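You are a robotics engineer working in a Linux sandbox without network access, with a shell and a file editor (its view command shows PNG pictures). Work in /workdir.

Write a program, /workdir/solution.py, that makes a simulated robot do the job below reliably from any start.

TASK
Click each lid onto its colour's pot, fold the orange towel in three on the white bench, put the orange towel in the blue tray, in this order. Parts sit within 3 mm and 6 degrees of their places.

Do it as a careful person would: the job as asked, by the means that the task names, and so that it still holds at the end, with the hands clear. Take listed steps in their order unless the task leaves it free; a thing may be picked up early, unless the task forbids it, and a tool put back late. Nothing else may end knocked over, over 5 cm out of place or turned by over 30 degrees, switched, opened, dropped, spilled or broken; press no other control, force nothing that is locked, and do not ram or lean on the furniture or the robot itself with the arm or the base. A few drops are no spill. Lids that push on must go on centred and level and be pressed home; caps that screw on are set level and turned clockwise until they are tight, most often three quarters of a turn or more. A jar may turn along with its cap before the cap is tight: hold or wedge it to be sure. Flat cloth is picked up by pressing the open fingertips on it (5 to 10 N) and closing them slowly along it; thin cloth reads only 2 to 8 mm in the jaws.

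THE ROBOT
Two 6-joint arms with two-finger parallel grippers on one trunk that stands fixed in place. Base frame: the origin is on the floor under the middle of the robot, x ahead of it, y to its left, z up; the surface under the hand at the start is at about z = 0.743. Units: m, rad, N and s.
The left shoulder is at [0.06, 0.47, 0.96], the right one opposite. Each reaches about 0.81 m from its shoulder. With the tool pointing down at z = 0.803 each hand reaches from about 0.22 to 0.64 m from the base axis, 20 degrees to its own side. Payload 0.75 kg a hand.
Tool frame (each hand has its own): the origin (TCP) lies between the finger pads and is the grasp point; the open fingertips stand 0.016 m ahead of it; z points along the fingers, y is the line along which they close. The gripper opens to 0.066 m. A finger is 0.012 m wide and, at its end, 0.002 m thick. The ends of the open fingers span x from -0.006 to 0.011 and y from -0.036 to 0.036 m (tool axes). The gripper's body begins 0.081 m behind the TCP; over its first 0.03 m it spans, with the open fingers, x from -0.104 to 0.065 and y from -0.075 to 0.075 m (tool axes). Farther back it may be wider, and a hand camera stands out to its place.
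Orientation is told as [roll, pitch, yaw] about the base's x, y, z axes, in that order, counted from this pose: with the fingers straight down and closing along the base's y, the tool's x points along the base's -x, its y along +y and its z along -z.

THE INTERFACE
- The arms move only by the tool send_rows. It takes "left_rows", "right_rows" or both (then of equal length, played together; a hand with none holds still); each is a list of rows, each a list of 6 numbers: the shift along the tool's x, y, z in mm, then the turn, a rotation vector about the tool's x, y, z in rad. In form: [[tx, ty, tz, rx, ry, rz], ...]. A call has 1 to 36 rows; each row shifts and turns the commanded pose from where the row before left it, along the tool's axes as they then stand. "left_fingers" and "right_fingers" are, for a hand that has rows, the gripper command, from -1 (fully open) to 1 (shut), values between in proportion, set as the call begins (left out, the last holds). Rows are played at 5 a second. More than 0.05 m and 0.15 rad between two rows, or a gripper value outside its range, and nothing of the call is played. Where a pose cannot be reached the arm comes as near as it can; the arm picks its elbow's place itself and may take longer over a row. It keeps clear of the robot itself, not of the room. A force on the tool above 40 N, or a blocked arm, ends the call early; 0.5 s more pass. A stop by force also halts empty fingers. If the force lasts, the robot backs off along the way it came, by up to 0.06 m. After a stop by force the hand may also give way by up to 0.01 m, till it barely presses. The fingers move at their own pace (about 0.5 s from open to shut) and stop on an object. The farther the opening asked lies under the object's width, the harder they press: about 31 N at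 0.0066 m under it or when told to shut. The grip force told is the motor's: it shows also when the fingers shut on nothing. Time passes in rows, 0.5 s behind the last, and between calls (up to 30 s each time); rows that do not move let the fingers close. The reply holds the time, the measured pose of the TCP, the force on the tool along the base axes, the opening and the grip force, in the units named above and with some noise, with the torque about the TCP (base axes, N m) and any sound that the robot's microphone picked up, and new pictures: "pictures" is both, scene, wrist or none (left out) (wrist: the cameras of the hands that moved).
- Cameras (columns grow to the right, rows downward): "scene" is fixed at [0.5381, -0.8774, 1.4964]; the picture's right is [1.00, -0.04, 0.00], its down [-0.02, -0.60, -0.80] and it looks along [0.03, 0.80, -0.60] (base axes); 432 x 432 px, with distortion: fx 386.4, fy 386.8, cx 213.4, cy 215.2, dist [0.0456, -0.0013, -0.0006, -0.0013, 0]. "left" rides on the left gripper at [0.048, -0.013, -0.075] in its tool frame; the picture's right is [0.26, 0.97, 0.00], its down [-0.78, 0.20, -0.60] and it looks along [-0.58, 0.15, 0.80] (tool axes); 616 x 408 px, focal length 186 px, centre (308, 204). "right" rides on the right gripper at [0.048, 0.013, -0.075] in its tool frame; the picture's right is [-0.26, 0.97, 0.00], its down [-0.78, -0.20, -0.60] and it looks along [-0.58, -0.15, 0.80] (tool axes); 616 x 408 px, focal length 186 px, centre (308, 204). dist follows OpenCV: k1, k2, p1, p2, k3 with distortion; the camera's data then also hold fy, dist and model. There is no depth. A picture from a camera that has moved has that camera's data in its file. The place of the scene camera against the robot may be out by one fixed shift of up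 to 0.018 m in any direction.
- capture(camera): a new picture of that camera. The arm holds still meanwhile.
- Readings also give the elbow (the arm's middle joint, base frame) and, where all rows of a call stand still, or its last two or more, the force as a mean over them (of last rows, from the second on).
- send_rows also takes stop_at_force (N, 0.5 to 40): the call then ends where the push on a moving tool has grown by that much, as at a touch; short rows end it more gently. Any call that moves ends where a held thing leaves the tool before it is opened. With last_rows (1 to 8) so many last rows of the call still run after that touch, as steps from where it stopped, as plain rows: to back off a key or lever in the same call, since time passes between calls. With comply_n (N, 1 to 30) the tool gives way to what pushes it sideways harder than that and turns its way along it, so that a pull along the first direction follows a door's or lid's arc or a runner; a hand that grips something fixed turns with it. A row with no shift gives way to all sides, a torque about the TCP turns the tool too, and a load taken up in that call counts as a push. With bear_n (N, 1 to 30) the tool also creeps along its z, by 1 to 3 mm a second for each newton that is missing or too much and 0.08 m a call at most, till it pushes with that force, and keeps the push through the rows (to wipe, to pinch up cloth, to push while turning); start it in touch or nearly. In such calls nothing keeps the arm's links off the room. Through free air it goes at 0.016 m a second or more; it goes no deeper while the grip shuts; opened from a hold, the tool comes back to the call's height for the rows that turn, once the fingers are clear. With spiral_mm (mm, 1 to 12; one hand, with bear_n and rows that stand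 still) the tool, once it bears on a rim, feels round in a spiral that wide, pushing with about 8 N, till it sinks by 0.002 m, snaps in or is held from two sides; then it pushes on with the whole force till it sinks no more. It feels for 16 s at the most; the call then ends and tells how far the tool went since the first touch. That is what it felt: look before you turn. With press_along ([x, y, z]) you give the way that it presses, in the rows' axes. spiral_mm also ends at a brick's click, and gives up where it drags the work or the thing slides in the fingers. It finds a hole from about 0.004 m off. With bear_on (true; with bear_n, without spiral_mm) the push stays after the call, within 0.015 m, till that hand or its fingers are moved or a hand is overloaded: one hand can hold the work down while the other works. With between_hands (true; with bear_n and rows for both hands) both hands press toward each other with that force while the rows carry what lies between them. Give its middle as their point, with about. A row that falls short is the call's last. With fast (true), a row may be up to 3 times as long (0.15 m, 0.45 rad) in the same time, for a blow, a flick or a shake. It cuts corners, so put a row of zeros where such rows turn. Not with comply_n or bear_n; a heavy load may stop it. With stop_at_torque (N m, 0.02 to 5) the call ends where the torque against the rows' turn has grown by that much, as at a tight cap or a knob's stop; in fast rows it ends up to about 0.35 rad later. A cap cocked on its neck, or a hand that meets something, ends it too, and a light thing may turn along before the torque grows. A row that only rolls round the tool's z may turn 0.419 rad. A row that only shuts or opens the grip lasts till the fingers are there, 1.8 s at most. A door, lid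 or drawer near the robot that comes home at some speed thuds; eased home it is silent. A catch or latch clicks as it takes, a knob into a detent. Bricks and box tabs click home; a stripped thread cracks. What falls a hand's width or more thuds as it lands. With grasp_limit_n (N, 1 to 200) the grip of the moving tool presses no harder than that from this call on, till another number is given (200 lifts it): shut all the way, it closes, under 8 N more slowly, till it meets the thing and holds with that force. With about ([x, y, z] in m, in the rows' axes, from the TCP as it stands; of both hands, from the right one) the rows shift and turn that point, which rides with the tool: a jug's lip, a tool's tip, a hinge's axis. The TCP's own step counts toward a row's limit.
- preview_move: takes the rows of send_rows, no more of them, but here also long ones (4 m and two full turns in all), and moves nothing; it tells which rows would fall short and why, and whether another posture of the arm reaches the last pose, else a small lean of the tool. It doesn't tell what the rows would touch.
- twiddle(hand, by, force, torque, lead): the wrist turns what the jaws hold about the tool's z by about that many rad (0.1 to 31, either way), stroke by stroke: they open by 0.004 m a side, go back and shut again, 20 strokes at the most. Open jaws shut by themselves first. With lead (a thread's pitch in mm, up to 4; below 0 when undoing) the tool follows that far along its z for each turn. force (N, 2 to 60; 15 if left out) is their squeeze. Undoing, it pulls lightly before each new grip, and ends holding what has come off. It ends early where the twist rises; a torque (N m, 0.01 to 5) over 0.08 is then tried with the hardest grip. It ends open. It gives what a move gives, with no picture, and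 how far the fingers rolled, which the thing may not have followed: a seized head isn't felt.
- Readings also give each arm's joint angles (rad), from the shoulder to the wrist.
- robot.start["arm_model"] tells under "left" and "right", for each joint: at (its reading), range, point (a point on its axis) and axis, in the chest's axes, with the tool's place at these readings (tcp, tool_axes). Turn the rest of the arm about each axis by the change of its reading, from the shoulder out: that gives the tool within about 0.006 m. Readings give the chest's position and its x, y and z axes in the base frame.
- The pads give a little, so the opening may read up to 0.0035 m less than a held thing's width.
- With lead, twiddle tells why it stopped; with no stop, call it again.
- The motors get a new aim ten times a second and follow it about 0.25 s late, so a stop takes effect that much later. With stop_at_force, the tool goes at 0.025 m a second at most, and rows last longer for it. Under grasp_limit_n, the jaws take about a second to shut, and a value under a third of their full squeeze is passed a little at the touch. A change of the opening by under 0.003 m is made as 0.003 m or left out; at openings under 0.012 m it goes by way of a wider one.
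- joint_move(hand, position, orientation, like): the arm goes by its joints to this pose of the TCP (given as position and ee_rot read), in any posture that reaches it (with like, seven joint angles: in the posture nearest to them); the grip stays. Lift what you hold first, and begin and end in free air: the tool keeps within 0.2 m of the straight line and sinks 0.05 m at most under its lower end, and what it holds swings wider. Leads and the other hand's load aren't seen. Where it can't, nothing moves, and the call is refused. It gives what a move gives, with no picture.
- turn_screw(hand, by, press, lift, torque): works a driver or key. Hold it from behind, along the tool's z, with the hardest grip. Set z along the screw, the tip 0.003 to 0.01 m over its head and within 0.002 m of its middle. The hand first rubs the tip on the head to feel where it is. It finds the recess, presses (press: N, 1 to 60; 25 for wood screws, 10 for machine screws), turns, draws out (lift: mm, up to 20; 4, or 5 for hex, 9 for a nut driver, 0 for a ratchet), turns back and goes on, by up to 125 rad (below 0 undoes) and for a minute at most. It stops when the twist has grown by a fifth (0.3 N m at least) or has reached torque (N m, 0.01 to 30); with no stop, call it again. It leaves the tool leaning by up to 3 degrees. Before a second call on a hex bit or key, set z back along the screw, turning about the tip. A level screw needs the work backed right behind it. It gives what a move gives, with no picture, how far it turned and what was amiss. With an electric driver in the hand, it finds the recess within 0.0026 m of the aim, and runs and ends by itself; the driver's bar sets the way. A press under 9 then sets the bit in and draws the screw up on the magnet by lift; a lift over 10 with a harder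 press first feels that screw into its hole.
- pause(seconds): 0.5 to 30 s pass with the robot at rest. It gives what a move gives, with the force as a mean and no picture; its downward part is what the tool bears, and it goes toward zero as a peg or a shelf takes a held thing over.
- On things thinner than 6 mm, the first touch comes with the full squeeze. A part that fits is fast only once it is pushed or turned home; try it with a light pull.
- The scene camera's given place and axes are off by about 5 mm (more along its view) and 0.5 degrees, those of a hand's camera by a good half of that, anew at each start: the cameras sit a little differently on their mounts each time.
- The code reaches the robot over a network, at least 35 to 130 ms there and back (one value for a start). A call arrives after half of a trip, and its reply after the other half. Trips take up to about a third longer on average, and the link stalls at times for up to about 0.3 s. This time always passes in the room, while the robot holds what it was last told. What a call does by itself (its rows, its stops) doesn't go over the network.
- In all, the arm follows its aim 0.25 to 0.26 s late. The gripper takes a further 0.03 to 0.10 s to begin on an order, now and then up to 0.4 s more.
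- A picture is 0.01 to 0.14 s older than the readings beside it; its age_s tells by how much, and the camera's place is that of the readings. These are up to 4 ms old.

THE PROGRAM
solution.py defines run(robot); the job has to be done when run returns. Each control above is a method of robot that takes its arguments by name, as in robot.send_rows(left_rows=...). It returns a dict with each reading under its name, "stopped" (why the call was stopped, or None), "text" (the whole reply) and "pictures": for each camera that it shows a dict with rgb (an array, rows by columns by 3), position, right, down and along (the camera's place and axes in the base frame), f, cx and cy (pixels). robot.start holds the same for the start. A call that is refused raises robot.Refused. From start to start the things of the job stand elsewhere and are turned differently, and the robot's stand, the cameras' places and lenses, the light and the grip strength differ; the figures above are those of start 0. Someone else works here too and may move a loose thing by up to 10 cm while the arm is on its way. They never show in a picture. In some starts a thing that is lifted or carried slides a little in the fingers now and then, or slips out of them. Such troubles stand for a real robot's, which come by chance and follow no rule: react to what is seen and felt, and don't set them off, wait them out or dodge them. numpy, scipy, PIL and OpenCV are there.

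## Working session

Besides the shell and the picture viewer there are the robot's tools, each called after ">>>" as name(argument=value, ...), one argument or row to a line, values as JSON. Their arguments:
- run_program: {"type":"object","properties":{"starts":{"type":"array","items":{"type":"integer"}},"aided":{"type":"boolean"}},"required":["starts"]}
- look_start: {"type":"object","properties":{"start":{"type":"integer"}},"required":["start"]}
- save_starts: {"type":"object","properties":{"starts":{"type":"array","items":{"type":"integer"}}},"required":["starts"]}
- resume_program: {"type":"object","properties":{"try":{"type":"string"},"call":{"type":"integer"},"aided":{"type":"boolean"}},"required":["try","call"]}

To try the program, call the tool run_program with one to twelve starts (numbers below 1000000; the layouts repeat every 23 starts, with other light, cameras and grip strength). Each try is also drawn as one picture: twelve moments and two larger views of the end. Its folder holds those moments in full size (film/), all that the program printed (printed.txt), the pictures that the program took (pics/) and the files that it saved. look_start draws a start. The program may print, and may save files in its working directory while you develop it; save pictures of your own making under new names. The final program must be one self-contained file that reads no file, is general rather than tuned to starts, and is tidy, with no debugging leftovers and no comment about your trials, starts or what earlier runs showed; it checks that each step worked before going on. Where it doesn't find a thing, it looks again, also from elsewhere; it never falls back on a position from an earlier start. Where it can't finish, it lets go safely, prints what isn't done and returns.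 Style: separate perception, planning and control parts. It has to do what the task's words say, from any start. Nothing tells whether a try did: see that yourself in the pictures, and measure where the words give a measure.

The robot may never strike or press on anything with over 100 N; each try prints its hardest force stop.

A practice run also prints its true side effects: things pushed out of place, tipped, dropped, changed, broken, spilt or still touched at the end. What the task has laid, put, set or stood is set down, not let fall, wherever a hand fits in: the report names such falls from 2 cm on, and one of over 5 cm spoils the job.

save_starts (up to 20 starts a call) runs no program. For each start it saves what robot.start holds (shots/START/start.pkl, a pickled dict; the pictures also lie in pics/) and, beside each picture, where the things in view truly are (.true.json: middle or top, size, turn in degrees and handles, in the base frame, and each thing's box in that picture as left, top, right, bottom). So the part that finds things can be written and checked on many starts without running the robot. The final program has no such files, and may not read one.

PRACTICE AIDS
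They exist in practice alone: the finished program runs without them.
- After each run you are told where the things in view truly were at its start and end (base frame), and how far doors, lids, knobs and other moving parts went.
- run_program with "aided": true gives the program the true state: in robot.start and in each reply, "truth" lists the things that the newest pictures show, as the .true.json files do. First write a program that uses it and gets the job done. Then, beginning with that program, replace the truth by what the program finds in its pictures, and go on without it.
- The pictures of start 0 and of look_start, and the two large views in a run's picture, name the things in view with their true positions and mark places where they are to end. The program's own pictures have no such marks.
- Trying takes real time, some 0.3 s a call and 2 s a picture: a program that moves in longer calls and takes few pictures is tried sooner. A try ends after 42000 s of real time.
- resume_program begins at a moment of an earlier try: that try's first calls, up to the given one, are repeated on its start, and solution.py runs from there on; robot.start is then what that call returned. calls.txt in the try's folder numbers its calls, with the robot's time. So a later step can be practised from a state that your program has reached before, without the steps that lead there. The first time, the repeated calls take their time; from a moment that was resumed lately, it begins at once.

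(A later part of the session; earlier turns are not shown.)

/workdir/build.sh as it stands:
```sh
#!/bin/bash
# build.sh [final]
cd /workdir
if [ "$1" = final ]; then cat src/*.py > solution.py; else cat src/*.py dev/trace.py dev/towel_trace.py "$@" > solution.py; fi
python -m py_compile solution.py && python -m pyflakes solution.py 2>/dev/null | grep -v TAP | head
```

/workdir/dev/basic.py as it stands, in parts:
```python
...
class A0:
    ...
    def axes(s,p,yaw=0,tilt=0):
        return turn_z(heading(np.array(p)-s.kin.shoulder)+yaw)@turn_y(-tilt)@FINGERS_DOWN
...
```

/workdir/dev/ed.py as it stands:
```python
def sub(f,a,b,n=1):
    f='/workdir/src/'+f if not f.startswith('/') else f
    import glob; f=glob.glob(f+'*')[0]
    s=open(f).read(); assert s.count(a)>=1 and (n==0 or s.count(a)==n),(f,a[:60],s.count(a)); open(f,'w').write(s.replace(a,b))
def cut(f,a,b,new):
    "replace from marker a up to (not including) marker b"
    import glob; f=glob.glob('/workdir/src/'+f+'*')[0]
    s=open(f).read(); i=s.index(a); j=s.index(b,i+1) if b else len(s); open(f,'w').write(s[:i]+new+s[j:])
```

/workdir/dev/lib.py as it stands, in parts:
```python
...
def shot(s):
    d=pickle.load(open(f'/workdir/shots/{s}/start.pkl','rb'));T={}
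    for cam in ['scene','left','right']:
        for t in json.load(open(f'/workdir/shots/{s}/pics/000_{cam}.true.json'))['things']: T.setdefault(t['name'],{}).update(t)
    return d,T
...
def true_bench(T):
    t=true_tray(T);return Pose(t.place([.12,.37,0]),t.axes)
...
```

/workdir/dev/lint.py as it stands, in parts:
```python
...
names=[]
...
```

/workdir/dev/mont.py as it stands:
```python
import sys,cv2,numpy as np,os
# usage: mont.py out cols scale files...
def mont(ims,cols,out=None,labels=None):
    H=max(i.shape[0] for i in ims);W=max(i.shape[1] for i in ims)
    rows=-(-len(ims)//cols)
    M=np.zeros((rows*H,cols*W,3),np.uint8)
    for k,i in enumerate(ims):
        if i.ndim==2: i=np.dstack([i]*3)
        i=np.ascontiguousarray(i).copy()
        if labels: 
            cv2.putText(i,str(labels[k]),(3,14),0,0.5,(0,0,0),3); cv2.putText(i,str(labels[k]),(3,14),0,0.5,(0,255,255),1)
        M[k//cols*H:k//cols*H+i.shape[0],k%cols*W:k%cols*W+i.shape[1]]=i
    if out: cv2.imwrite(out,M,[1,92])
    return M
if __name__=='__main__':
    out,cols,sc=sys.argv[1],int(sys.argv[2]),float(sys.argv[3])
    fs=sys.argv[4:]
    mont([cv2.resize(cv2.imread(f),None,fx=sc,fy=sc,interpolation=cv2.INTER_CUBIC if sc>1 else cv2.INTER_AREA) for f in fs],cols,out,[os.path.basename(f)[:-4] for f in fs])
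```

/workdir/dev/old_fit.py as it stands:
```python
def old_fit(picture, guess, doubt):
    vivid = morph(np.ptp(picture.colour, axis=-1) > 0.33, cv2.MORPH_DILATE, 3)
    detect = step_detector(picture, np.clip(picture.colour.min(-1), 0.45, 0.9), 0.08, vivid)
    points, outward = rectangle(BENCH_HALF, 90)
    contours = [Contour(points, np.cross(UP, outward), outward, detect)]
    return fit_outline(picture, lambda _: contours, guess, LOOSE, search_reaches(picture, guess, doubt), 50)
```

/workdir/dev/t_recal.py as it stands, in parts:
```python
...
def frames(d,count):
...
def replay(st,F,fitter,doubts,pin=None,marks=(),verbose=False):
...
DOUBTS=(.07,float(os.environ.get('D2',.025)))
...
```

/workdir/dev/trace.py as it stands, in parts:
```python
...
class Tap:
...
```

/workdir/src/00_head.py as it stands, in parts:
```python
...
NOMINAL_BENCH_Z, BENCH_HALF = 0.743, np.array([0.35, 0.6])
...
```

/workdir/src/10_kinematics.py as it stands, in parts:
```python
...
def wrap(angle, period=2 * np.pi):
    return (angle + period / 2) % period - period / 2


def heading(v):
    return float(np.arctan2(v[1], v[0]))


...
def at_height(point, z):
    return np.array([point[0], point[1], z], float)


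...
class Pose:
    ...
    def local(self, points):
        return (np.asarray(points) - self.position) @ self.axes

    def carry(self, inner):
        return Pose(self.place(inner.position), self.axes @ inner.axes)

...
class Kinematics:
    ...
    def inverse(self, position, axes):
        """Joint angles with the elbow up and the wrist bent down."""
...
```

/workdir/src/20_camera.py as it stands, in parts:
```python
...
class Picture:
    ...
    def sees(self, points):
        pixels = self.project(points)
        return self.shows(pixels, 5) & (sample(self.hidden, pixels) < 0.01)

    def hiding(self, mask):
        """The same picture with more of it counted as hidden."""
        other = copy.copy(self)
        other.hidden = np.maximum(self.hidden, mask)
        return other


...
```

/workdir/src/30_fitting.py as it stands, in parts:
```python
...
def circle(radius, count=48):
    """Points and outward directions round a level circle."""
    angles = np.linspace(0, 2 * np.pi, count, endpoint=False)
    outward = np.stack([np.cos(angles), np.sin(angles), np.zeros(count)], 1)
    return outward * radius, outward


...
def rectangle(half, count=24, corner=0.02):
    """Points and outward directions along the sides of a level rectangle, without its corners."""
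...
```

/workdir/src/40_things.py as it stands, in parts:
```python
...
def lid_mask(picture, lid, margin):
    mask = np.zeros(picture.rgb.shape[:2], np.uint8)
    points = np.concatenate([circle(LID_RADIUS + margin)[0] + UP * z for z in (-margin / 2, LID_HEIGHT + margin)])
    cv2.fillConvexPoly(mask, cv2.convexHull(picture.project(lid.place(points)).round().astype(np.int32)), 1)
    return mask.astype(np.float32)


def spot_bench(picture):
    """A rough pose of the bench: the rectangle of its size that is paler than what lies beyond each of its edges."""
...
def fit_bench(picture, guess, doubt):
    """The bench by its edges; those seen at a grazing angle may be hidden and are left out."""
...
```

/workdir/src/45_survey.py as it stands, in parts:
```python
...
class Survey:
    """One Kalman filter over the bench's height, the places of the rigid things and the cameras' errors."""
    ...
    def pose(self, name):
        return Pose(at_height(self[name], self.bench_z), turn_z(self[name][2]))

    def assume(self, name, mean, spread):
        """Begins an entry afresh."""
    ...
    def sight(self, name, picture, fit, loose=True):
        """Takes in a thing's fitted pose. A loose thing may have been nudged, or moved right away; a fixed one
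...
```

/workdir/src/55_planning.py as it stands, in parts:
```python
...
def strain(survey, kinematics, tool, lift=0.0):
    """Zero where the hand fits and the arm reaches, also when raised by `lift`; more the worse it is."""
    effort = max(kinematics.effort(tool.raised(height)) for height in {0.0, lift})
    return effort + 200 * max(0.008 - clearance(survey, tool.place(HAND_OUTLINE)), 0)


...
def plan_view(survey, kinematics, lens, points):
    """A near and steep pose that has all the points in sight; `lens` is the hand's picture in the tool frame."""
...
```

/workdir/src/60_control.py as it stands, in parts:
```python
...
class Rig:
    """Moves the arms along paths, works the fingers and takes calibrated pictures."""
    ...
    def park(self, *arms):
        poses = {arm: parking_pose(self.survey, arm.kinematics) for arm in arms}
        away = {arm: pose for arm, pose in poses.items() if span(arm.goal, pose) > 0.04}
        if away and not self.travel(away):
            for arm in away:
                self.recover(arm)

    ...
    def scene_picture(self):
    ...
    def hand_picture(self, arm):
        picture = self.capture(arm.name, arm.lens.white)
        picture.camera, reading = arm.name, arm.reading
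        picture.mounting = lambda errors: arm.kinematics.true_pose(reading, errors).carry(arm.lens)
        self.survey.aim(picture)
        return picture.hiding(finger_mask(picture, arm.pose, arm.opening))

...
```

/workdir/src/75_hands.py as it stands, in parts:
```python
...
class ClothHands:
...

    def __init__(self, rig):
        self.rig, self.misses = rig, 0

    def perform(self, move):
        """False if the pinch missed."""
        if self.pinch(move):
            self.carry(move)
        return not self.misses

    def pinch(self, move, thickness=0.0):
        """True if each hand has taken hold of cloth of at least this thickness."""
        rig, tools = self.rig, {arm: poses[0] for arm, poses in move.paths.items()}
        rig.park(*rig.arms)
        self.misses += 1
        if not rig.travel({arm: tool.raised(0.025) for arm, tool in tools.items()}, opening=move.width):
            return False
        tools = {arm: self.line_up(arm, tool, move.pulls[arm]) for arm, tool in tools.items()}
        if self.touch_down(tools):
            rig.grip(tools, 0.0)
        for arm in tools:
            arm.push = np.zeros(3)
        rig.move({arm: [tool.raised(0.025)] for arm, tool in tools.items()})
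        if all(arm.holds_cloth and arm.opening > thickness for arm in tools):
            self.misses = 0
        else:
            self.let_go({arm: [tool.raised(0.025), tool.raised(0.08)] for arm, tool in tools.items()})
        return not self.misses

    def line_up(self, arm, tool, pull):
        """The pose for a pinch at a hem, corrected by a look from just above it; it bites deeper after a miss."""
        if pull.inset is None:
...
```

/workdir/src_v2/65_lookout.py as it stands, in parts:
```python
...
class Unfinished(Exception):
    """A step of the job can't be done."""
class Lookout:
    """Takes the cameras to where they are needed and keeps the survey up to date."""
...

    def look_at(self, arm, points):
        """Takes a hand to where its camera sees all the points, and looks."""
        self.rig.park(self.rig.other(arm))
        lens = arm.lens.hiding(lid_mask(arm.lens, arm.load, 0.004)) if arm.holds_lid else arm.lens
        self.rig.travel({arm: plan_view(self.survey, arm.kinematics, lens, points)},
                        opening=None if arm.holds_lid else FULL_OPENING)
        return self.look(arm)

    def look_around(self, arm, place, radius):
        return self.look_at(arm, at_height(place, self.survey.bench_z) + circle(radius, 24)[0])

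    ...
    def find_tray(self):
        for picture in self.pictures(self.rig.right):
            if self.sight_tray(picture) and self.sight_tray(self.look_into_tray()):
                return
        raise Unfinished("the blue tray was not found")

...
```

```bash
cd /workdir; cat src/55*.py
```

```text
# ======================================================================================
# Planning: where a hand can go
# ======================================================================================

FINGERTIP = np.array([0.004, 0.0, 0.016])
HAND_OUTLINE = np.array([(x, side * y, z) for side in (1, -1) for x, y, z in (
    (0.03, 0.075, -0.07), (-0.03, 0.075, -0.07), (0.03, 0.075, -0.111), (-0.03, 0.075, -0.111),
    (-0.104, 0.025, -0.1), (-0.11, 0.025, -0.13), (0.065, 0.025, -0.072), (0.04, 0.045, -0.22), (-0.04, 0.045, -0.22))])
FINGER_OUTLINE = np.array([(0.003 + x * (0.004 + 0.28 * back), y * (0.002 + 0.33 * back), 0.016 - back)
                           for back in np.linspace(0, 0.07, 8) for x in (-1, 1) for y in (-1, 1)])
HAND_BALLS = np.array([(0, 0, -0.02, 0.04), (0, 0.045, -0.085, 0.038), (0, -0.045, -0.085, 0.038), (0, 0, -0.14, 0.042),
                       (-0.078, 0, -0.11, 0.036), (0.045, 0, -0.08, 0.026)])
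OBSTACLES = (("tray", TRAY_HALF, TRAY_HEIGHT), ("block", BLOCK_HALF, SEATED_LID_TOP))
STAND_FRONT, STAND_TOP = 0.18, 0.835


def cheapest(options):
    """Of pairs of cost and choice, the one that costs least."""
    return min(options, key=lambda option: option[0], default=(np.inf, None))


def fingertips_at(tip, axes):
    return Pose(np.asarray(tip, float) - axes @ FINGERTIP, axes)


def tool_pose(tip, yaw, tilt, spin=0.0):
    """The fingertips at a point and pointing forward along a heading by `tilt`; `spin` turns the jaws."""
    return fingertips_at(tip, turn_z(yaw) @ turn_y(-tilt) @ turn_z(spin) @ FINGERS_DOWN)


def level_axes(tool):
    """Level axes that head the way the tool does."""
    return turn_z(heading(np.cross(tool.axes[:, 1], UP)))


def parking_pose(survey, kinematics):
    return tool_pose(at_height(kinematics.shoulder + [0.28, 0, 0], survey.bench_z + 0.22), 0.0, 0.0)


def clearance(survey, points):
    """How far points stay from the bench, from what may stand beyond its far edges, from the robot's own stand,
    and from tray and block."""
    on_bench = survey.pose("bench").local(points)
    gaps = [BENCH_HALF[0] - on_bench[:, 0], BENCH_HALF[1] - on_bench[:, 1], on_bench[:, 2],
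            np.maximum(points[:, 0] - STAND_FRONT, points[:, 2] - STAND_TOP)]
    for name, half, height in OBSTACLES:
        if name in survey:
            gaps.append(np.maximum(outside(survey.pose(name), half, points), on_bench[:, 2] - height))
    return float(np.min(gaps))


def finger_clearance(survey, tool, opening):
    """How far the fingers stay from the block and from the tray's wall, on whichever side of it they are."""
    points = tool.place(FINGER_OUTLINE + np.sign(FINGER_OUTLINE) * [0, opening / 2, 0])
    gaps = [np.inf]
    for name, half, height in OBSTACLES:
        if name in survey:
            beside = outside(survey.pose(name), half, points)
            beside = -beside - 2 * TRAY_FOOT_INSET if name == "tray" and beside[0] < 0 else beside
            gaps.append(np.maximum(beside, points[:, 2] - survey.bench_z - height).min())
    return float(min(gaps))


def strain(survey, kinematics, tool, lift=0.0):
    """Zero where the hand fits and the arm reaches, also when raised by `lift`; more the worse it is."""
    effort = max(kinematics.effort(tool.raised(height)) for height in {0.0, lift})
    return effort + 200 * max(0.008 - clearance(survey, tool.place(HAND_OUTLINE)), 0)


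def easiest_yaw(survey, kinematics, tip, tilt, tipped=0.0, hindrance=lambda tool: 0.0):
    """The cost and the pose of the best heading for a tilt at a point, where the hand may tip farther."""
    def cost(off):
        tools = [tool_pose(tip, outward + off, tilt + more) for more in sorted({0.0, tipped})]
        worst = max(strain(survey, kinematics, tool, 0.03) for tool in tools)
        return worst + 0.3 * abs(off) + hindrance(tools[0]), tools[0]
    outward = heading(tip - kinematics.shoulder)
    return cheapest(map(cost, np.radians(np.arange(-90, 91, 15))))


def plan_tilt(survey, kinematics, tips, tipped=0.0):
    """The one tilt that suits the arm best at all the points; at the last the hand may tip farther."""
    def cost(tilt):
        return abs(tilt - 0.07) + sum(easiest_yaw(survey, kinematics, tip, tilt, tipped * (tip is tips[-1]))[0]
                                      for tip in tips)
    return min(np.radians(np.arange(0, 53, 4)), key=cost)


def plan_stroke(survey, kinematics, tips, yaws, tilts):
    """Poses that take the fingertips from place to place with the easiest of these headings and tilts."""
    options = [[tool_pose(tip, yaw, tilt) for tip in tips] for yaw in yaws for tilt in tilts]
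    return min(options, key=lambda tools: sum(strain(survey, kinematics, tool) for tool in tools))


def plan_push(survey, kinematics, tips):
    """A stroke with the fingertips pointing forward."""
    return plan_stroke(survey, kinematics, tips, [heading(tips[1] - tips[0])], np.radians(np.arange(20, 41, 4)))


def plan_slide(survey, kinematics, tips):
    """A stroke with a thing in the fingers."""
    yaws = heading(tips[0] - kinematics.shoulder) + np.radians([0, -15, 15, -30, 30])
    return plan_stroke(survey, kinematics, tips, yaws, np.radians(np.arange(0, 49, 4)))


def plan_view(survey, kinematics, lens, points):
    """A near and steep pose that has all the points in sight; `lens` is the hand's picture in the tool frame."""
    target = points.mean(0)
    outward = heading(target - kinematics.shoulder)
    options = []
    for tilt, off in itertools.product(np.radians(np.arange(0, 57, 4)), np.radians(np.arange(-60, 61, 15))):
        axes = tool_pose(target, outward + off, tilt).axes
        reach, ahead = (grid.ravel() for grid in np.meshgrid(np.arange(0.24, 0.65, 0.04), np.arange(0, 0.45, 0.07)))
        sights = unit(np.column_stack([-ahead, 0 * ahead, 1 + 0 * ahead]))
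        eyes = target - reach[:, None] * sights @ axes.T
        places = eyes - axes @ lens.position
        coarseness = np.sum((points - eyes[:, None]) ** 2, -1).max(1) / (eyes - target)[:, 2]
        costs = 20 * np.mean(~lens.sees((points - places[:, None]) @ axes), 1) + 3 * coarseness + 0.1 * abs(off)
        options += [(cost, Pose(place, axes)) for cost, place in zip(costs, places)]
    best = (np.inf, None)
    for cost, tool in sorted(options, key=lambda option: option[0]):
        if cost < best[0]:
            best = cheapest([best, (cost + strain(survey, kinematics, tool), tool)])
    return best[1]


def swing(kinematics, start, goal, floor):
    """Poses that lead from one to another by even turns of the joints, with the fingertips above a floor."""
    def aloft(pose):
        ahead, _, height = pose.place(FINGERTIP)
        return pose.raised(max(floor - height, STAND_TOP + 0.06 - 4 * max(ahead - STAND_FRONT - 0.05, 0) - height, 0))
    ends = [kinematics.within_reach(kinematics.inverse(*aloft(pose))) for pose in (start, goal)]
    return [aloft(Pose(*kinematics.forward(q))) for q in np.linspace(*ends, 7)] + [goal]
```

```bash
cd /workdir/dev; cat > t_first.py <<'EOF'
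import sys;sys.argv=['x','055','9']
from t_recal import *
def go(d):
    st,T=shot(int(d[-3:]));F=frames(d,7);out=d[-12:]
    if len(F)<7: return ''
    for base in (old_fit,fit_bench):
        L=[]
        def fitter(P,g,doubt):
            f=base(P,g,doubt);L.append('%s%4d/%2.0f'%(P.camera[0],f.support[0] if f else 0,1000*np.sqrt(f.covariance[0,0]) if f else 0));return f
        rig,O=replay(st,F,fitter,DOUBTS);out+=' | '+' '.join(L[:5])+str(((rig.survey.pose('bench').position-true_bench(T).position)*1000).round())
    return out+'\n'
with Pool(2) as p:
    for o in p.imap(go,sorted(sum([glob.glob('/workdir/runs/%s_start???'%r) for r in('047','049','052','053','054')],[]))): print(o,end='',flush=True)
EOF
OMP_NUM_THREADS=1 python t_first.py
```

```text
047_start311 | s 345/ 0 l 108/ 1 r  53/37 r  51/36 s 338/ 1[-1.  3. -2.] | s 341/ 0 l 104/ 1 r   0/ 0 r   0/ 0 s 333/ 1[-2.  4. -3.]
047_start314 | s 334/ 1 l  78/ 2 r 113/35 r 115/35 r 213/ 1[ 4. -3. -2.] | s 334/ 1 l  72/ 3 r 113/35 r 115/35 r 213/ 1[ 4. -3. -2.]
047_start315 | s 321/ 1 l  89/ 2 r 111/35 r 114/36 s 301/ 1[-1.  1. -2.] | s 313/ 1 l  87/ 2 r 111/35 r 114/36 s 296/ 1[-1.  1. -3.]
047_start316 | s 338/ 0 l  97/ 2 r 107/36 r 107/35 s 324/ 0[-1.  0. -3.] | s 338/ 0 l  96/ 2 r 107/36 r 107/35 s 322/ 0[-1.  0. -3.]
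047_start317 | s 298/ 1 l  82/ 1 r 113/36 r 112/36 s 279/ 1[-2.  0. -4.] | s 291/ 1 l  82/ 1 r 113/36 r 112/36 s 275/ 1[-2.  0. -4.]
047_start318 | s 322/ 1 l 119/ 1 r 108/36 r 105/36 s 319/ 1[-1.  2. -3.] | s 321/ 1 l 115/ 1 r 108/36 r 105/36 s 316/ 1[-1.  2. -3.]
047_start319 | s 333/ 0 l  74/ 6 r 112/35 r 112/36 s 323/ 1[-2. -1. -1.] | s 332/ 0 l  60/35 r 112/35 r 111/36 s 322/ 1[-2. -1. -1.]
047_start320 | s 346/ 0 l  90/ 3 r 119/35 r 119/35 r 147/ 1[ 2. -2. -1.] | s 346/ 0 l  87/ 3 r 119/35 r 119/35 r 147/ 1[ 2. -2. -1.]
047_start321 | s 347/ 1 l  88/ 2 r   0/ 0 r   0/ 0 s 314/ 1[ 3. -1. -2.] | s 345/ 1 l  88/ 2 r   0/ 0 r   0/ 0 s 307/ 1[ 3. -1. -2.]
047_start322 | s 334/ 0 l  96/ 3 r 105/36 r 105/36 s 320/ 0[ 1. -3. -1.] | s 330/ 0 l  94/ 3 r 105/36 r 105/36 s 320/ 0[ 1. -3. -1.]
047_start323 | s 335/ 0 l   0/ 0 r 123/ 3 r 123/ 3 s 312/ 0[ 2. -1. -4.] | s 330/ 0 l   0/ 0 r 123/ 3 r 123/ 3 s 306/ 0[ 2. -1. -4.]
047_start324 | s 330/ 0 l  86/ 3 r 114/35 r 115/35 r 220/ 1[3. 1. 1.] | s 330/ 0 l  84/ 3 r 114/35 r 115/35 r 220/ 1[3. 1. 1.]
049_start325 | s 344/ 1 l  82/ 5 r 111/35 r 110/36 s 296/ 1[-3.  1. -1.] | s 339/ 1 l  74/ 5 r 111/35 r 110/36 s 292/ 1[-3.  0. -1.]
049_start326 | s 337/ 0 l  79/ 2 r 117/35 r 119/36 r 152/ 2[ 0. -1. -1.] | s 333/ 0 l  75/ 2 r 118/35 r 119/36 r 151/ 2[ 0. -1. -1.]
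049_start327 | s 303/ 0 l   0/ 0 r 110/35 r 110/34 r 198/ 1[-2.  2. -0.] | s 301/ 0 l   0/ 0 r 110/35 r 110/34 r 198/ 1[-4.  3. -1.]
049_start328 | s 319/ 1 l 121/ 1 r 116/36 r 116/35 r 221/ 2[2. 2. 0.] | s 311/ 1 l 115/ 1 r 116/36 r 116/35 r 221/ 2[2. 2. 0.]
049_start329 | s 303/ 0 l  76/ 1 r 116/35 r 117/35 r 169/ 2[ 3.  1. -1.] | s 299/ 0 l  74/ 1 r 116/35 r 117/35 r 169/ 2[ 3.  1. -1.]
049_start330 | s 308/ 0 l 105/ 4 r 114/36 r 117/36 r 137/ 4[-1.  2. -1.] | s 306/ 0 l 105/ 4 r 114/36 r 117/36 r 137/ 4[-1.  2. -1.]
049_start331 | s 308/ 0 l 113/ 1 r 100/36 r 104/35 s 324/ 0[-1.  1. -2.] | s 306/ 0 l 113/ 1 r 100/36 r 104/35 s 324/ 0[-1.  1. -2.]
049_start332 | s 321/ 1 l 105/ 2 r 101/36 r 104/36 s 330/ 1[ 4.  4. -4.] | s 321/ 1 l 103/ 2 r 101/36 r 104/36 s 330/ 1[ 4.  4. -4.]
049_start333 | s 322/ 1 l   0/ 0 r 117/35 r 114/35 r 207/ 1[-4.  1.  0.] | s 316/ 1 l   0/ 0 r 117/35 r 114/35 r 207/ 1[-4.  1.  0.]
049_start334 | s 318/ 0 l 105/ 1 r 142/ 1 r 142/ 1 r 148/ 1[-2.  1. -2.] | s 315/ 0 l 103/ 1 r 142/ 1 r 142/ 1 r 148/ 1[-2.  1. -2.]
049_start335 | s 291/ 1 l 110/ 1 r 106/35 r 107/35 s 294/ 1[0. 0. 0.] | s 290/ 1 l 111/ 1 r 106/35 r 107/35 s 287/ 1[0. 0. 0.]
049_start336 | s 344/ 0 l  95/ 4 r 109/35 r 109/36 s 327/ 0[ 3. -1. -1.] | s 342/ 0 l  93/ 4 r 109/35 r 109/36 s 327/ 0[ 3. -1. -1.]
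052_start108 | s 327/ 1 l  93/ 3 r 108/35 r 110/36 s 308/ 1[-0.  3. -2.] | s 327/ 1 l  92/ 3 r 108/35 r 110/36 s 304/ 1[-0.  3. -2.]
052_start111 | s 341/ 1 l  98/ 1 r 107/35 r 103/36 s 302/ 1[-2. -2. -1.] | s 337/ 1 l  94/ 1 r 107/35 r 103/36 s 298/ 1[-0. -1. -2.]
052_start119 | s 329/ 0 l 112/ 2 r 117/35 r 118/36 r 220/ 1[ 1. -1.  0.] | s 328/ 0 l 111/ 2 r 117/35 r 118/36 r 217/ 1[ 1. -1.  0.]
052_start122 | s 320/ 0 l  95/ 1 r 115/35 r 115/35 r 218/ 1[ 2. -1. -0.] | s 316/ 0 l  91/ 1 r 115/35 r 115/35 r 209/ 1[ 2. -0. -0.]
052_start123 | s 342/ 0 l  87/ 3 r 111/36 r 114/36 r 237/ 1[-3.  2. -1.] | s 340/ 0 l  86/ 3 r 111/36 r 114/36 r 237/ 1[-3.  2. -1.]
052_start145 | s 329/ 1 l  84/ 1 r 119/35 r 119/35 r 155/ 2[ 2. -2.  1.] | s 326/ 1 l  78/ 1 r 119/35 r 119/35 r 155/ 2[ 2. -1.  1.]
052_start306 | s 309/ 0 l  98/ 1 r 116/35 r 116/35 r 220/ 1[ 1.  1. -1.] | s 309/ 0 l  98/ 1 r 116/35 r 116/35 r 219/ 1[ 1.  1. -1.]
052_start326 | s 337/ 0 l  80/ 2 r 117/35 r 119/36 r 151/ 2[ 0. -1. -1.] | s 333/ 0 l  76/ 2 r 117/35 r 119/36 r 150/ 2[ 0. -1. -1.]
053_start122 | s 320/ 0 l  92/ 1 r 116/35 r 115/35 r 209/ 1[ 2. -0.  0.] | s 316/ 0 l  88/ 1 r 116/35 r 115/35 r 210/ 1[ 2. -0.  0.]
053_start134 | s 335/ 1 l  90/ 1 r 107/36 r 103/36 s 305/ 1[ 2.  1. -4.] | s 326/ 1 l  80/ 1 r 107/36 r 103/36 s 300/ 1[ 1.  0. -4.]
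053_start142 | s 302/ 1 l  73/ 2 r 117/35 r 119/36 r 172/ 1[ 2. -2.  0.] | s 291/ 1 l  68/ 2 r 117/35 r 119/36 r 172/ 1[ 2. -2.  0.]
053_start145 | s 329/ 1 l  87/ 1 r 119/35 r 119/35 r 155/ 2[ 2. -1.  1.] | s 326/ 1 l  83/ 1 r 119/35 r 119/35 r 155/ 2[ 2. -1.  1.]
053_start168 | s 333/ 0 l 100/ 1 r 119/35 r 119/35 r 229/ 1[2. 0. 1.] | s 333/ 0 l  97/ 1 r 119/35 r 119/35 r 229/ 1[2. 0. 1.]
053_start306 | s 309/ 0 l  97/ 1 r 115/35 r 116/35 r 221/ 1[ 1.  1. -1.] | s 309/ 0 l  93/ 1 r 115/35 r 116/35 r 220/ 1[ 1.  1. -1.]
054_start337 | s 282/ 0 l  85/ 2 r 113/35 r 117/35 r 215/ 1[-3.  2. -1.] | s 279/ 1 l  83/ 2 r 113/35 r 117/35 r 212/ 1[-3.  2. -1.]
054_start338 | s 312/ 0 l  95/ 2 r 109/35 r 111/36 s 315/ 0[-3.  1. -2.] | s 305/ 0 l  90/ 2 r 109/35 r 111/36 s 311/ 0[-3.  1. -2.]
054_start339 | s 335/ 0 l 100/ 2 r 108/36 r 109/35 s 319/ 1[-3.  1. -2.] | s 330/ 1 l  93/ 2 r 108/36 r 109/35 s 315/ 1[-3.  1. -2.]
054_start340 | s 289/ 1 l   0/ 0 r 113/35 r 110/35 r 155/ 2[-0.  1. -1.] | s 289/ 1 l   0/ 0 r 113/35 r 110/35 r 155/ 2[-0.  1. -1.]
054_start341 | s 331/ 1 l   0/ 0 r 108/36 r 107/36 s 305/ 1[ 1.  4. -3.] | s 331/ 1 l   0/ 0 r 108/36 r 107/36 s 299/ 1[ 1.  4. -3.]
054_start342 | s 310/ 1 l  68/35 r 114/35 r 113/36 s 294/ 1[-2. -3. -1.] | s 307/ 1 l  61/35 r 114/35 r 113/36 s 293/ 1[-2. -3. -1.]
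054_start343 | s 323/ 0 l 106/ 1 r 135/ 4 r 135/ 4 r 156/ 1[ 2. -1.  1.] | s 318/ 0 l 102/ 1 r 135/ 4 r 135/ 4 r 156/ 1[ 2. -1.  1.]
054_start344 | s 333/ 0 l 114/ 1 r   0/ 0 r   0/ 0 s 321/ 0[ 1.  3. -4.] | s 333/ 0 l 113/ 1 r   0/ 0 r   0/ 0 s 317/ 0[ 1.  3. -4.]
054_start345 | s 305/ 0 l  80/ 3 r 104/36 r 104/36 s 308/ 0[-0. -1. -1.] | s 300/ 0 l  76/ 3 r 104/36 r 104/36 s 308/ 0[-0. -2. -1.]
054_start346 | s 334/ 1 l  73/ 2 r 126/ 4 r 126/ 4 r 118/ 2[ 2. -1.  1.] | s 334/ 1 l  72/ 2 r 126/ 4 r 126/ 4 r 118/ 2[ 2. -1.  1.]
054_start347 | s 337/ 0 l 112/ 3 r 112/35 r 113/35 r 230/ 1[-1.  1. -2.] | s 335/ 0 l 112/ 3 r 112/35 r 113/35 r 227/ 1[-1.  1. -2.]
054_start348 | s 308/ 0 l  97/ 5 r 108/35 r 108/36 s 292/ 0[-1. -1. -1.] | s 305/ 0 l  95/ 5 r 108/35 r 108/36 s 287/ 0[-1. -1. -1.]
```

```bash
cd /workdir/dev; python - <<'EOF'
from ed import *
cut('65','    def __init__(self, rig):','    def look_at(','''    def __init__(self, rig):
        self.rig, self.survey = rig, rig.survey
        self.calibrated = set()

    def begin(self):
        """Finds the bench and the tray, and by their edges the errors of all three cameras."""
        self.look()
        if "bench" in self.survey and abs(self.survey["bench"][2]) > 0.5:
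            raise Unfinished("the bench stands too much askew for both arms to work on it")
        self.rig.park(*self.rig.arms)
        for camera in (None, *self.rig.arms):
            self.look(camera)
        if "bench" not in self.survey:
            raise Unfinished("the white bench was not found")
        for arm in self.rig.arms:
            self.look_around(arm, arm.kinematics.shoulder + [0.33, -0.42 * arm.kinematics.side, 0], 0.22)
        self.find_tray()

    def look(self, arm=None):
        """A picture by a hand's camera or else the scene camera; the bench's edges in it refine the calibration."""
        picture = self.rig.hand_picture(arm) if arm else self.rig.scene_picture()
        if arm and arm.holds_lid:
            picture = picture.hiding(lid_mask(picture, arm.pose.carry(arm.load), 0.004))
        guess = self.survey.pose("bench") if "bench" in self.survey else spot_bench(picture)
        doubt = 0.025 if picture.camera in self.calibrated else 0.07 if arm else 0.05
        if self.rig.sight("bench", picture, guess and fit_bench(picture, guess, doubt)):
            self.calibrated.add(picture.camera)
        return picture

''')
EOF
python - <<'EOF'
from lib import *
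class Fake:
    def __init__(s,start): s.start=start
for s in (342,344,0):
    st,T=shot(s);rig=Rig(Fake(st));b=true_bench(T);rig.survey.assume('bench',[*b.position[:2],heading(b.axes[:,0])],[.01]*3)
    for a in rig.arms:
        place=a.kinematics.shoulder+[.33,-.42*a.kinematics.side,0]
        t=plan_view(rig.survey,a.kinematics,a.lens,at_height(place,rig.survey.bench_z)+circle(.22,24)[0])
        pts=b.place(rectangle(BENCH_HALF,90)[0]);print(s,a.name,t.position,t.axes[:,2],a.kinematics.inverse(*t),strain(rig.survey,a.kinematics,t),a.lens.sees(t.local(pts)).reshape(4,-1).sum(1))
EOF
cat ../src/57*.py
```

```text
342 left [0.257 0.239 1.252] [ 0.17  -0.217 -0.961] [ 0.855 -0.169  1.102  0.015  1.93  -0.042] 0 [76 49 51 45]
342 right [ 0.254 -0.24   1.249] [ 0.17   0.217 -0.961] [ 0.862 -0.186  1.131  0.013  1.917 -0.037] 0 [72 47 42 59]
344 left [0.287 0.196 1.229] [ 0.128 -0.163 -0.978] [ 0.875  0.017  0.969  0.007  1.946 -0.026] 0 [55  0 39 70]
344 right [ 0.217 -0.294  1.213] [ 0.251  0.32  -0.914] [ 0.81  -0.549  1.601  0.039  1.672 -0.083] 0 [73 21 53 90]
0 left [0.265 0.228 1.218] [ 0.17  -0.217 -0.961] [ 0.862 -0.199  1.269  0.012  1.793 -0.039] 0 [71  0 39 57]
0 right [ 0.235 -0.267  1.231] [ 0.211  0.269 -0.94 ] [ 0.842 -0.378  1.395  0.022  1.776 -0.055] 0 [73 35 47 71]
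# ======================================================================================
# Planning: moves with pinched cloth
# ======================================================================================

RELEASE_HEIGHT, SWEEP, OVERHANG = 0.013, 0.07, 0.035
STOW_INSET, STOW_WIDTH, STOW_SWEEP, STOPS_TO_TRAY = 0.02, 0.06, 0.025, 5
SAGS = ((0.1, 0.043), (0.16, 0.088), (0.22, 0.148), (0.3, 0.22))
FOLDING_ARC = ((0.1, 0.45), (0.5, 0.88), (0.85, 0.55))


@dataclass
class Pull:
    """One hand's part in a move: where it pinches, along which heading its jaws close, and where it goes.

    Each row of `way` holds x, y, the height above the bench and how far the hand has turned. The jaws open
    for the last two rows, which stroke the pinched edge out flat and take the hand away. For a pinch at a
    straight edge, `inset` tells how far inside that edge the point is meant to lie. A `neat` pull tries
    not to twist the pinched crease; to reach farther, the hand may tip about that crease by up to `pitch`.
    """
    point: np.ndarray
    line: float
    way: list
    width: float
    neat: bool = True
    inset: float = None
    pitch: float = 0.0


@dataclass
class ClothMove:
    """For each hand that takes part, its pull and its poses from the pinch on."""
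    pulls: dict
    paths: dict

    @property
    def width(self):
        return max(pull.width for pull in self.pulls.values())

    def following(self, before, after):
        """The same move toward a thing that has gone from one pose to another."""
        return ClothMove(self.pulls, {arm: [after.carry(before.relative(pose)) for pose in poses]
                                      for arm, poses in self.paths.items()})


def stop(place, height, turned=0.0):
    return [*place, height, turned]


def release_way(place, height, sweep, turned=0.0):
    swept = place + sweep
    return [stop(place, height, turned), stop(swept, height, turned), stop(swept, height + 0.08, turned)]


def least_leaning(survey, kinematics, poses, opening):
    """Of poses that lean more and more, the first without strain, else the least strained; with its strain."""
    options = []
    for tool in poses:
        cramped = max(0.004 - finger_clearance(survey, tool, opening), 0)
        options.append((strain(survey, kinematics, tool) + 200 * cramped, tool))
        if options[-1][0] == 0:
            break
    return cheapest(options)


def pinch_options(survey, kinematics, pull):
    """The best poses for a pinch: for each, its cost, its heading and the tilts allowed from there on."""
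    start, pinches = at_height(pull.point, survey.bench_z), []
    for yaw, least_tilt in itertools.product(pull.line + np.radians(np.arange(0, 360, 15)), (0, 12, 24)):
        tilts = np.radians(np.arange(least_tilt, 81, 6))
        tools = (tool_pose(start, yaw, tilt) for tilt in tilts[tilts < 0.75])
        cost, tool = least_leaning(survey, kinematics, tools, pull.width)
        tips = tool.place(FINGERTIP + np.outer([-0.5, 0.5], [0, pull.width, 0]))
        cost += 200 * max(outside(survey.pose("bench"), BENCH_HALF, tips).max() + 0.002, 0)
        skew = wrap(yaw - pull.line - np.pi / 2, np.pi)
        cost += (3.0 if pull.neat else 0.6) * skew ** 2 + 0.6 * (1 + tool.axes[2, 2])
        pinches.append((cost + 0.05 * abs(wrap(yaw - heading(start - kinematics.shoulder))), yaw, tilts, tool))
    return sorted(pinches, key=lambda pinch: pinch[0])[:20]


def pull_options(survey, kinematics, pull):
    """The ways in which one arm can make a pull: for each, its cost, its poses and the room that it takes."""
    options = []
    for cost, yaw, tilts, tool in pinch_options(survey, kinematics, pull):
        poses, worst, lean = [tool], 0.0, np.arccos(min(-tool.axes[2, 2], 1))
        for x, y, height, turned in pull.way:
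            tip = np.array([x, y, survey.bench_z + height])
            outward = heading(tip - kinematics.shoulder)
            crease, axes = at_height(across(direction(pull.line + turned)), 0), tool_pose(tip, yaw + turned, lean).axes
            untwisted = (fingertips_at(tip, turn(-pitch * crease) @ axes)
                         for pitch in np.arange(0, pull.pitch + 0.01, 0.1) if pull.neat)
            tools = (tool_pose(tip, outward, tilt, yaw + turned - outward) for tilt in tilts)
            burden, tool = least_leaning(survey, kinematics, itertools.chain(untwisted, tools), FULL_OPENING)
            unwinds = np.abs(kinematics.inverse(*tool) - kinematics.inverse(*poses[-1])).max() > np.pi
            worst = max(worst, 0.5 * burden + 20 * unwinds)
            poses.append(tool)
        twist = np.mean([abs(pose.axes[2] @ poses[0].axes.T @ turn_z(yaw)[:, 0]) for pose in poses[-7:-2]])
        cost += 2.5 * max(twist - 0.12, 0) * pull.neat
        passed = [a.toward(b, share) for a, b in zip(poses, poses[1:]) for share in (0, 0.33, 0.67)]
        options.append((cost + worst, poses, np.array([arm_balls(kinematics, pose) for pose in passed])))
    return options


def arm_balls(kinematics, tool):
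    """Balls that fill the forearm and the hand: for each, its centre and its radius."""
    elbow, wrist = kinematics.frames(kinematics.inverse(*tool))[1][2:4]
    forearm = np.c_[np.linspace(elbow, wrist, 8), np.full(8, 0.04)]
    return np.r_[forearm, np.c_[tool.place(HAND_BALLS[:, :3]), HAND_BALLS[:, 3]]]


def crowding(one, other):
    """Zero where the balls of two arms keep clear of each other all along their paths; more the nearer they come."""
    one, other = one[:, :, None], other[:, None]
    return 100 * max(0.02 - np.min(np.linalg.norm((one - other)[..., :3], axis=-1) - (one + other)[..., 3]), 0)


def plan_pulls(survey, pulls):
    """The cost and the move for one arm's pull, or for the pulls that both make together."""
    plans = []
    for options in itertools.product(*[pull_options(survey, arm.kinematics, pull) for arm, pull in pulls.items()]):
        costs, paths, balls = zip(*options)
        move = ClothMove(pulls, dict(zip(pulls, paths)))
        plans.append((sum(costs) + (crowding(*balls) if len(balls) == 2 else 0), move))
    return cheapest(plans)


def room(survey, places):
    """How far places on the bench are from its edges, and how far from tray and block."""
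    points = np.insert(places, 2, survey.bench_z, axis=-1)
    gaps = [outside(survey.pose(name), half, points) for name, half, _ in OBSTACLES if name in survey]
    return -outside(survey.pose("bench"), BENCH_HALF, points), np.min(gaps, axis=0)


def plan_site(survey, shoulders, length, width):
    """A rectangle on the bench for the towel: back from the edge, clear of tray and block, near both shoulders."""
    bench = survey.pose("bench")
    edge = rectangle(np.array([length / 2 + 0.02, width / 2]), 10, 0)[0]
    options = []
    for margin, aside in itertools.product(np.arange(0.05, 0.11, 0.01), np.arange(-0.4, 0.4, 0.005)):
        site = Sheet(bench.place([margin + length / 2 - BENCH_HALF[0], aside, 0])[:2], bench.axes[:2, 0], length, width)
        gap = room(survey, site.point(*edge.T[:2]))[1].min()
        reaches = [np.linalg.norm(site.corners(1) - shoulder, axis=1).min() for shoulder in shoulders]
        cost = sum(max(reach - 0.5, 0) ** 2 + 6 * max(reach - 0.7, 0) for reach in reaches) + 1.5 * abs(margin - 0.07)
        options.append((cost + 0.3 * max(0.08 - gap, 0) + 2 * max(0.055 - gap, 0) + 30 * max(0.02 - gap, 0), site))
    return cheapest(options)[1]


def plan_tray_shift(survey, shoulders):
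    """How far the tray has to go sideways, within the bench, for the right arm to reach the site beside it."""
    site = plan_site(survey, shoulders, TOWEL_LENGTH * 2 / 3, TOWEL_WIDTH)
    if distance(site.corners(1)[0], shoulders[0]) < 0.68:
        return 0.0
    walls = survey.pose("bench").local(survey.pose("tray").place(rectangle(TRAY_HALF, 2, 0)[0]))
    free = BENCH_HALF[1] + walls[:, 1].min() - 0.005
    return -free if free > 0.04 else 0.0


def plan_shift(survey, shoulders, towel, points):
    """How far to slide the towel so that it lies free, with two of its points within easy reach, one of each arm."""
    shifts = np.stack(np.meshgrid(*[np.arange(-0.6, 0.6, 0.01)] * 2), -1).reshape(-1, 1, 2)
    cost = np.min([np.sum(np.maximum(np.linalg.norm(points[::sense] + shifts - shoulders, axis=-1) - 0.57, 0) ** 2, 1)
                   for sense in (1, -1)], axis=0)
    for places, wanted in ((points, 0.06), (towel.centre, 0.13)):
        cost += 2 * np.maximum(wanted - np.min(room(survey, places + shifts), axis=(0, 2)), 0)
    return shifts[np.argmin(cost + 0.02 * np.linalg.norm(shifts[:, 0], axis=1)), 0]


def laying_pulls(hold, site, run_up, sense, sag, fold):
    """Lifts the towel till it hangs and draws it onto the site; with `fold`, the last third is then laid back.

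    The run-up begins beyond the bench's edge, which wipes the trailing hem out flat. `sense` tells which of the
    hold's points goes to the site's right. `sag` is the height at which the hands stop drawing, with the length of
    cloth that the curve down from there takes up.
    """
    points, lines = hold.points[::sense], hold.inward[::sense]
    facing = across(points[1] - points[0]) if len(points) == 2 else lines[0]
    turned, farthest = wrap(heading(-site.along) - heading(facing)), hold.drop - sag[1]
    profile = [(-run_up, min(hold.drop + 0.06, 0.48)), (-run_up, hold.drop - 0.015), (farthest, sag[0])]
    if fold:
        profile += [(site.length - 0.013, 0.1), (site.length - 0.06, 0.06)]
        end, height, sweep = TOWEL_LENGTH * 4 / 3 - hold.drop - 0.002, RELEASE_HEIGHT, -SWEEP
    else:
        end, height, sweep = farthest + 0.01, 0.2 * sag[0], 0.0
    pulls = []
    for point, line, aside in zip(points, lines, np.array([-0.5, 0.5]) * hold.span):
        foot = site.point(-site.length / 2, aside)
        way = [stop(point, 0.09), stop((point + foot) / 2, 0.9 * hold.drop, turned / 2)]
        way += [stop(foot + ahead * site.along, up, turned) for ahead, up in profile]
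        way += release_way(foot + end * site.along, height, sweep * site.along, turned)
        pulls.append(Pull(point, heading(line), way, PINCH_WIDTH, hold.clean, PINCH_INSET if hold.clean else None))
    return pulls


def folding_pulls(towel, sheet):
    """Carries the free hem over onto the first crease, in an arc low enough not to drag the rest along."""
    pulls = []
    for aside in np.array([-1, 1]) * (sheet.width / 2 - CORNER_INSET):
        hem, crease = towel.crossings(sheet, aside)
        point, end = hem + PINCH_INSET * sheet.along, crease - (PINCH_INSET + PINCH_WIDTH - 0.018) * sheet.along
        radius = distance(point, end) / 2
        way = [stop(point + share * (end - point), rise * radius) for share, rise in FOLDING_ARC]
        way += release_way(end, RELEASE_HEIGHT, SWEEP * sheet.along)
        pulls.append(Pull(point, heading(sheet.along), way, PINCH_WIDTH, inset=PINCH_INSET))
    return pulls


def shifting_pull(point, end, height):
    """Takes a point of the cloth to another place at the given height, and the rest of it along."""
    forward = unit(end - point)
    way = [stop(point, height), stop(end - 0.5 * height * forward, height)] + release_way(end, 0.025, 0.0)
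    return Pull(point, heading(forward), way, PINCH_WIDTH, neat=False)


def stowing_pull(sheet, end, tray):
    """Lifts the folded towel by one open end, turns it as it hangs and draws it into the tray.

    It comes in over the tray's far rim, which wipes the trailing end flat.
    """
    inward, forward = -end * across(sheet.along), -tray.axes[:2, 0]
    point, hanging = sheet.point(0, end * (sheet.width / 2 - STOW_INSET)), TOWEL_WIDTH - STOW_INSET - STOW_WIDTH / 2
    turned, aloft = wrap(heading(-forward) - heading(inward)), hanging + TRAY_HEIGHT + 0.03
    rim = tray.position[:2] - TRAY_HALF[0] * forward
    profile = [(-0.07, aloft), (-0.07, hanging + 0.015), (0.01, hanging), (0.12, 0.16), (0.24, 0.07)]
    way = [stop(point + ahead * inward, up) for ahead, up in ((0.02, 0.08), (0.05, 0.2), (0.02, aloft))]
    way += [stop((point + rim) / 2, aloft, turned / 2)]
    way += [stop(rim + ahead * forward, up, turned) for ahead, up in profile]
    way += release_way(rim + (hanging + 0.054) * forward, TRAY_FLOOR + RELEASE_HEIGHT + 0.002, STOW_SWEEP * forward,
                       turned)
    return Pull(point, heading(inward), way, STOW_WIDTH, inset=STOW_INSET, pitch=1.3)
```

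```bash
cd /workdir; sed -i 's/arm.kinematics.side, 0\], 0.22)/arm.kinematics.side, 0], 0.18)/' src/65_lookout.py; cat > dev/exp16.py <<'EOF'
SUR=[]
_u=Survey.update
def upd(s,names,*a):
    x=_u(s,names,*a)
    if names[0]=='bench': SUR.append(names[2][0]+'%.1f'%x)
    return x
Survey.update=upd
def run(robot):
    robot=Tap(robot);t=TAP.T('blue tray');rig=Rig(robot);lo=Lookout(rig);lo.begin();S=rig.survey
    print('tray err',((S['tray'][:2]-t['centre'][:2])*1000).round(),round(np.degrees(wrap(S['tray'][2]-np.radians(t['yaw']+90),np.pi)),1),'z',round((S.bench_z-t['foot_top_z'][0])*1000),*SUR)
    rig.park(*rig.arms)
EOF
./build.sh dev/exp16.py; python dev/lint.py
```

```text
unused restore
unused checkpoint
undefined TAP hp
undefined TAP sp
undefined TAP g
undefined TAP checkpoint
undefined JOB find
undefined TAP find
undefined TAP pinch
undefined TAP let_go
undefined TAP plan_lay
undefined TAP run
undefined TAP hem_offset
undefined TAP td
undefined TAP run
```

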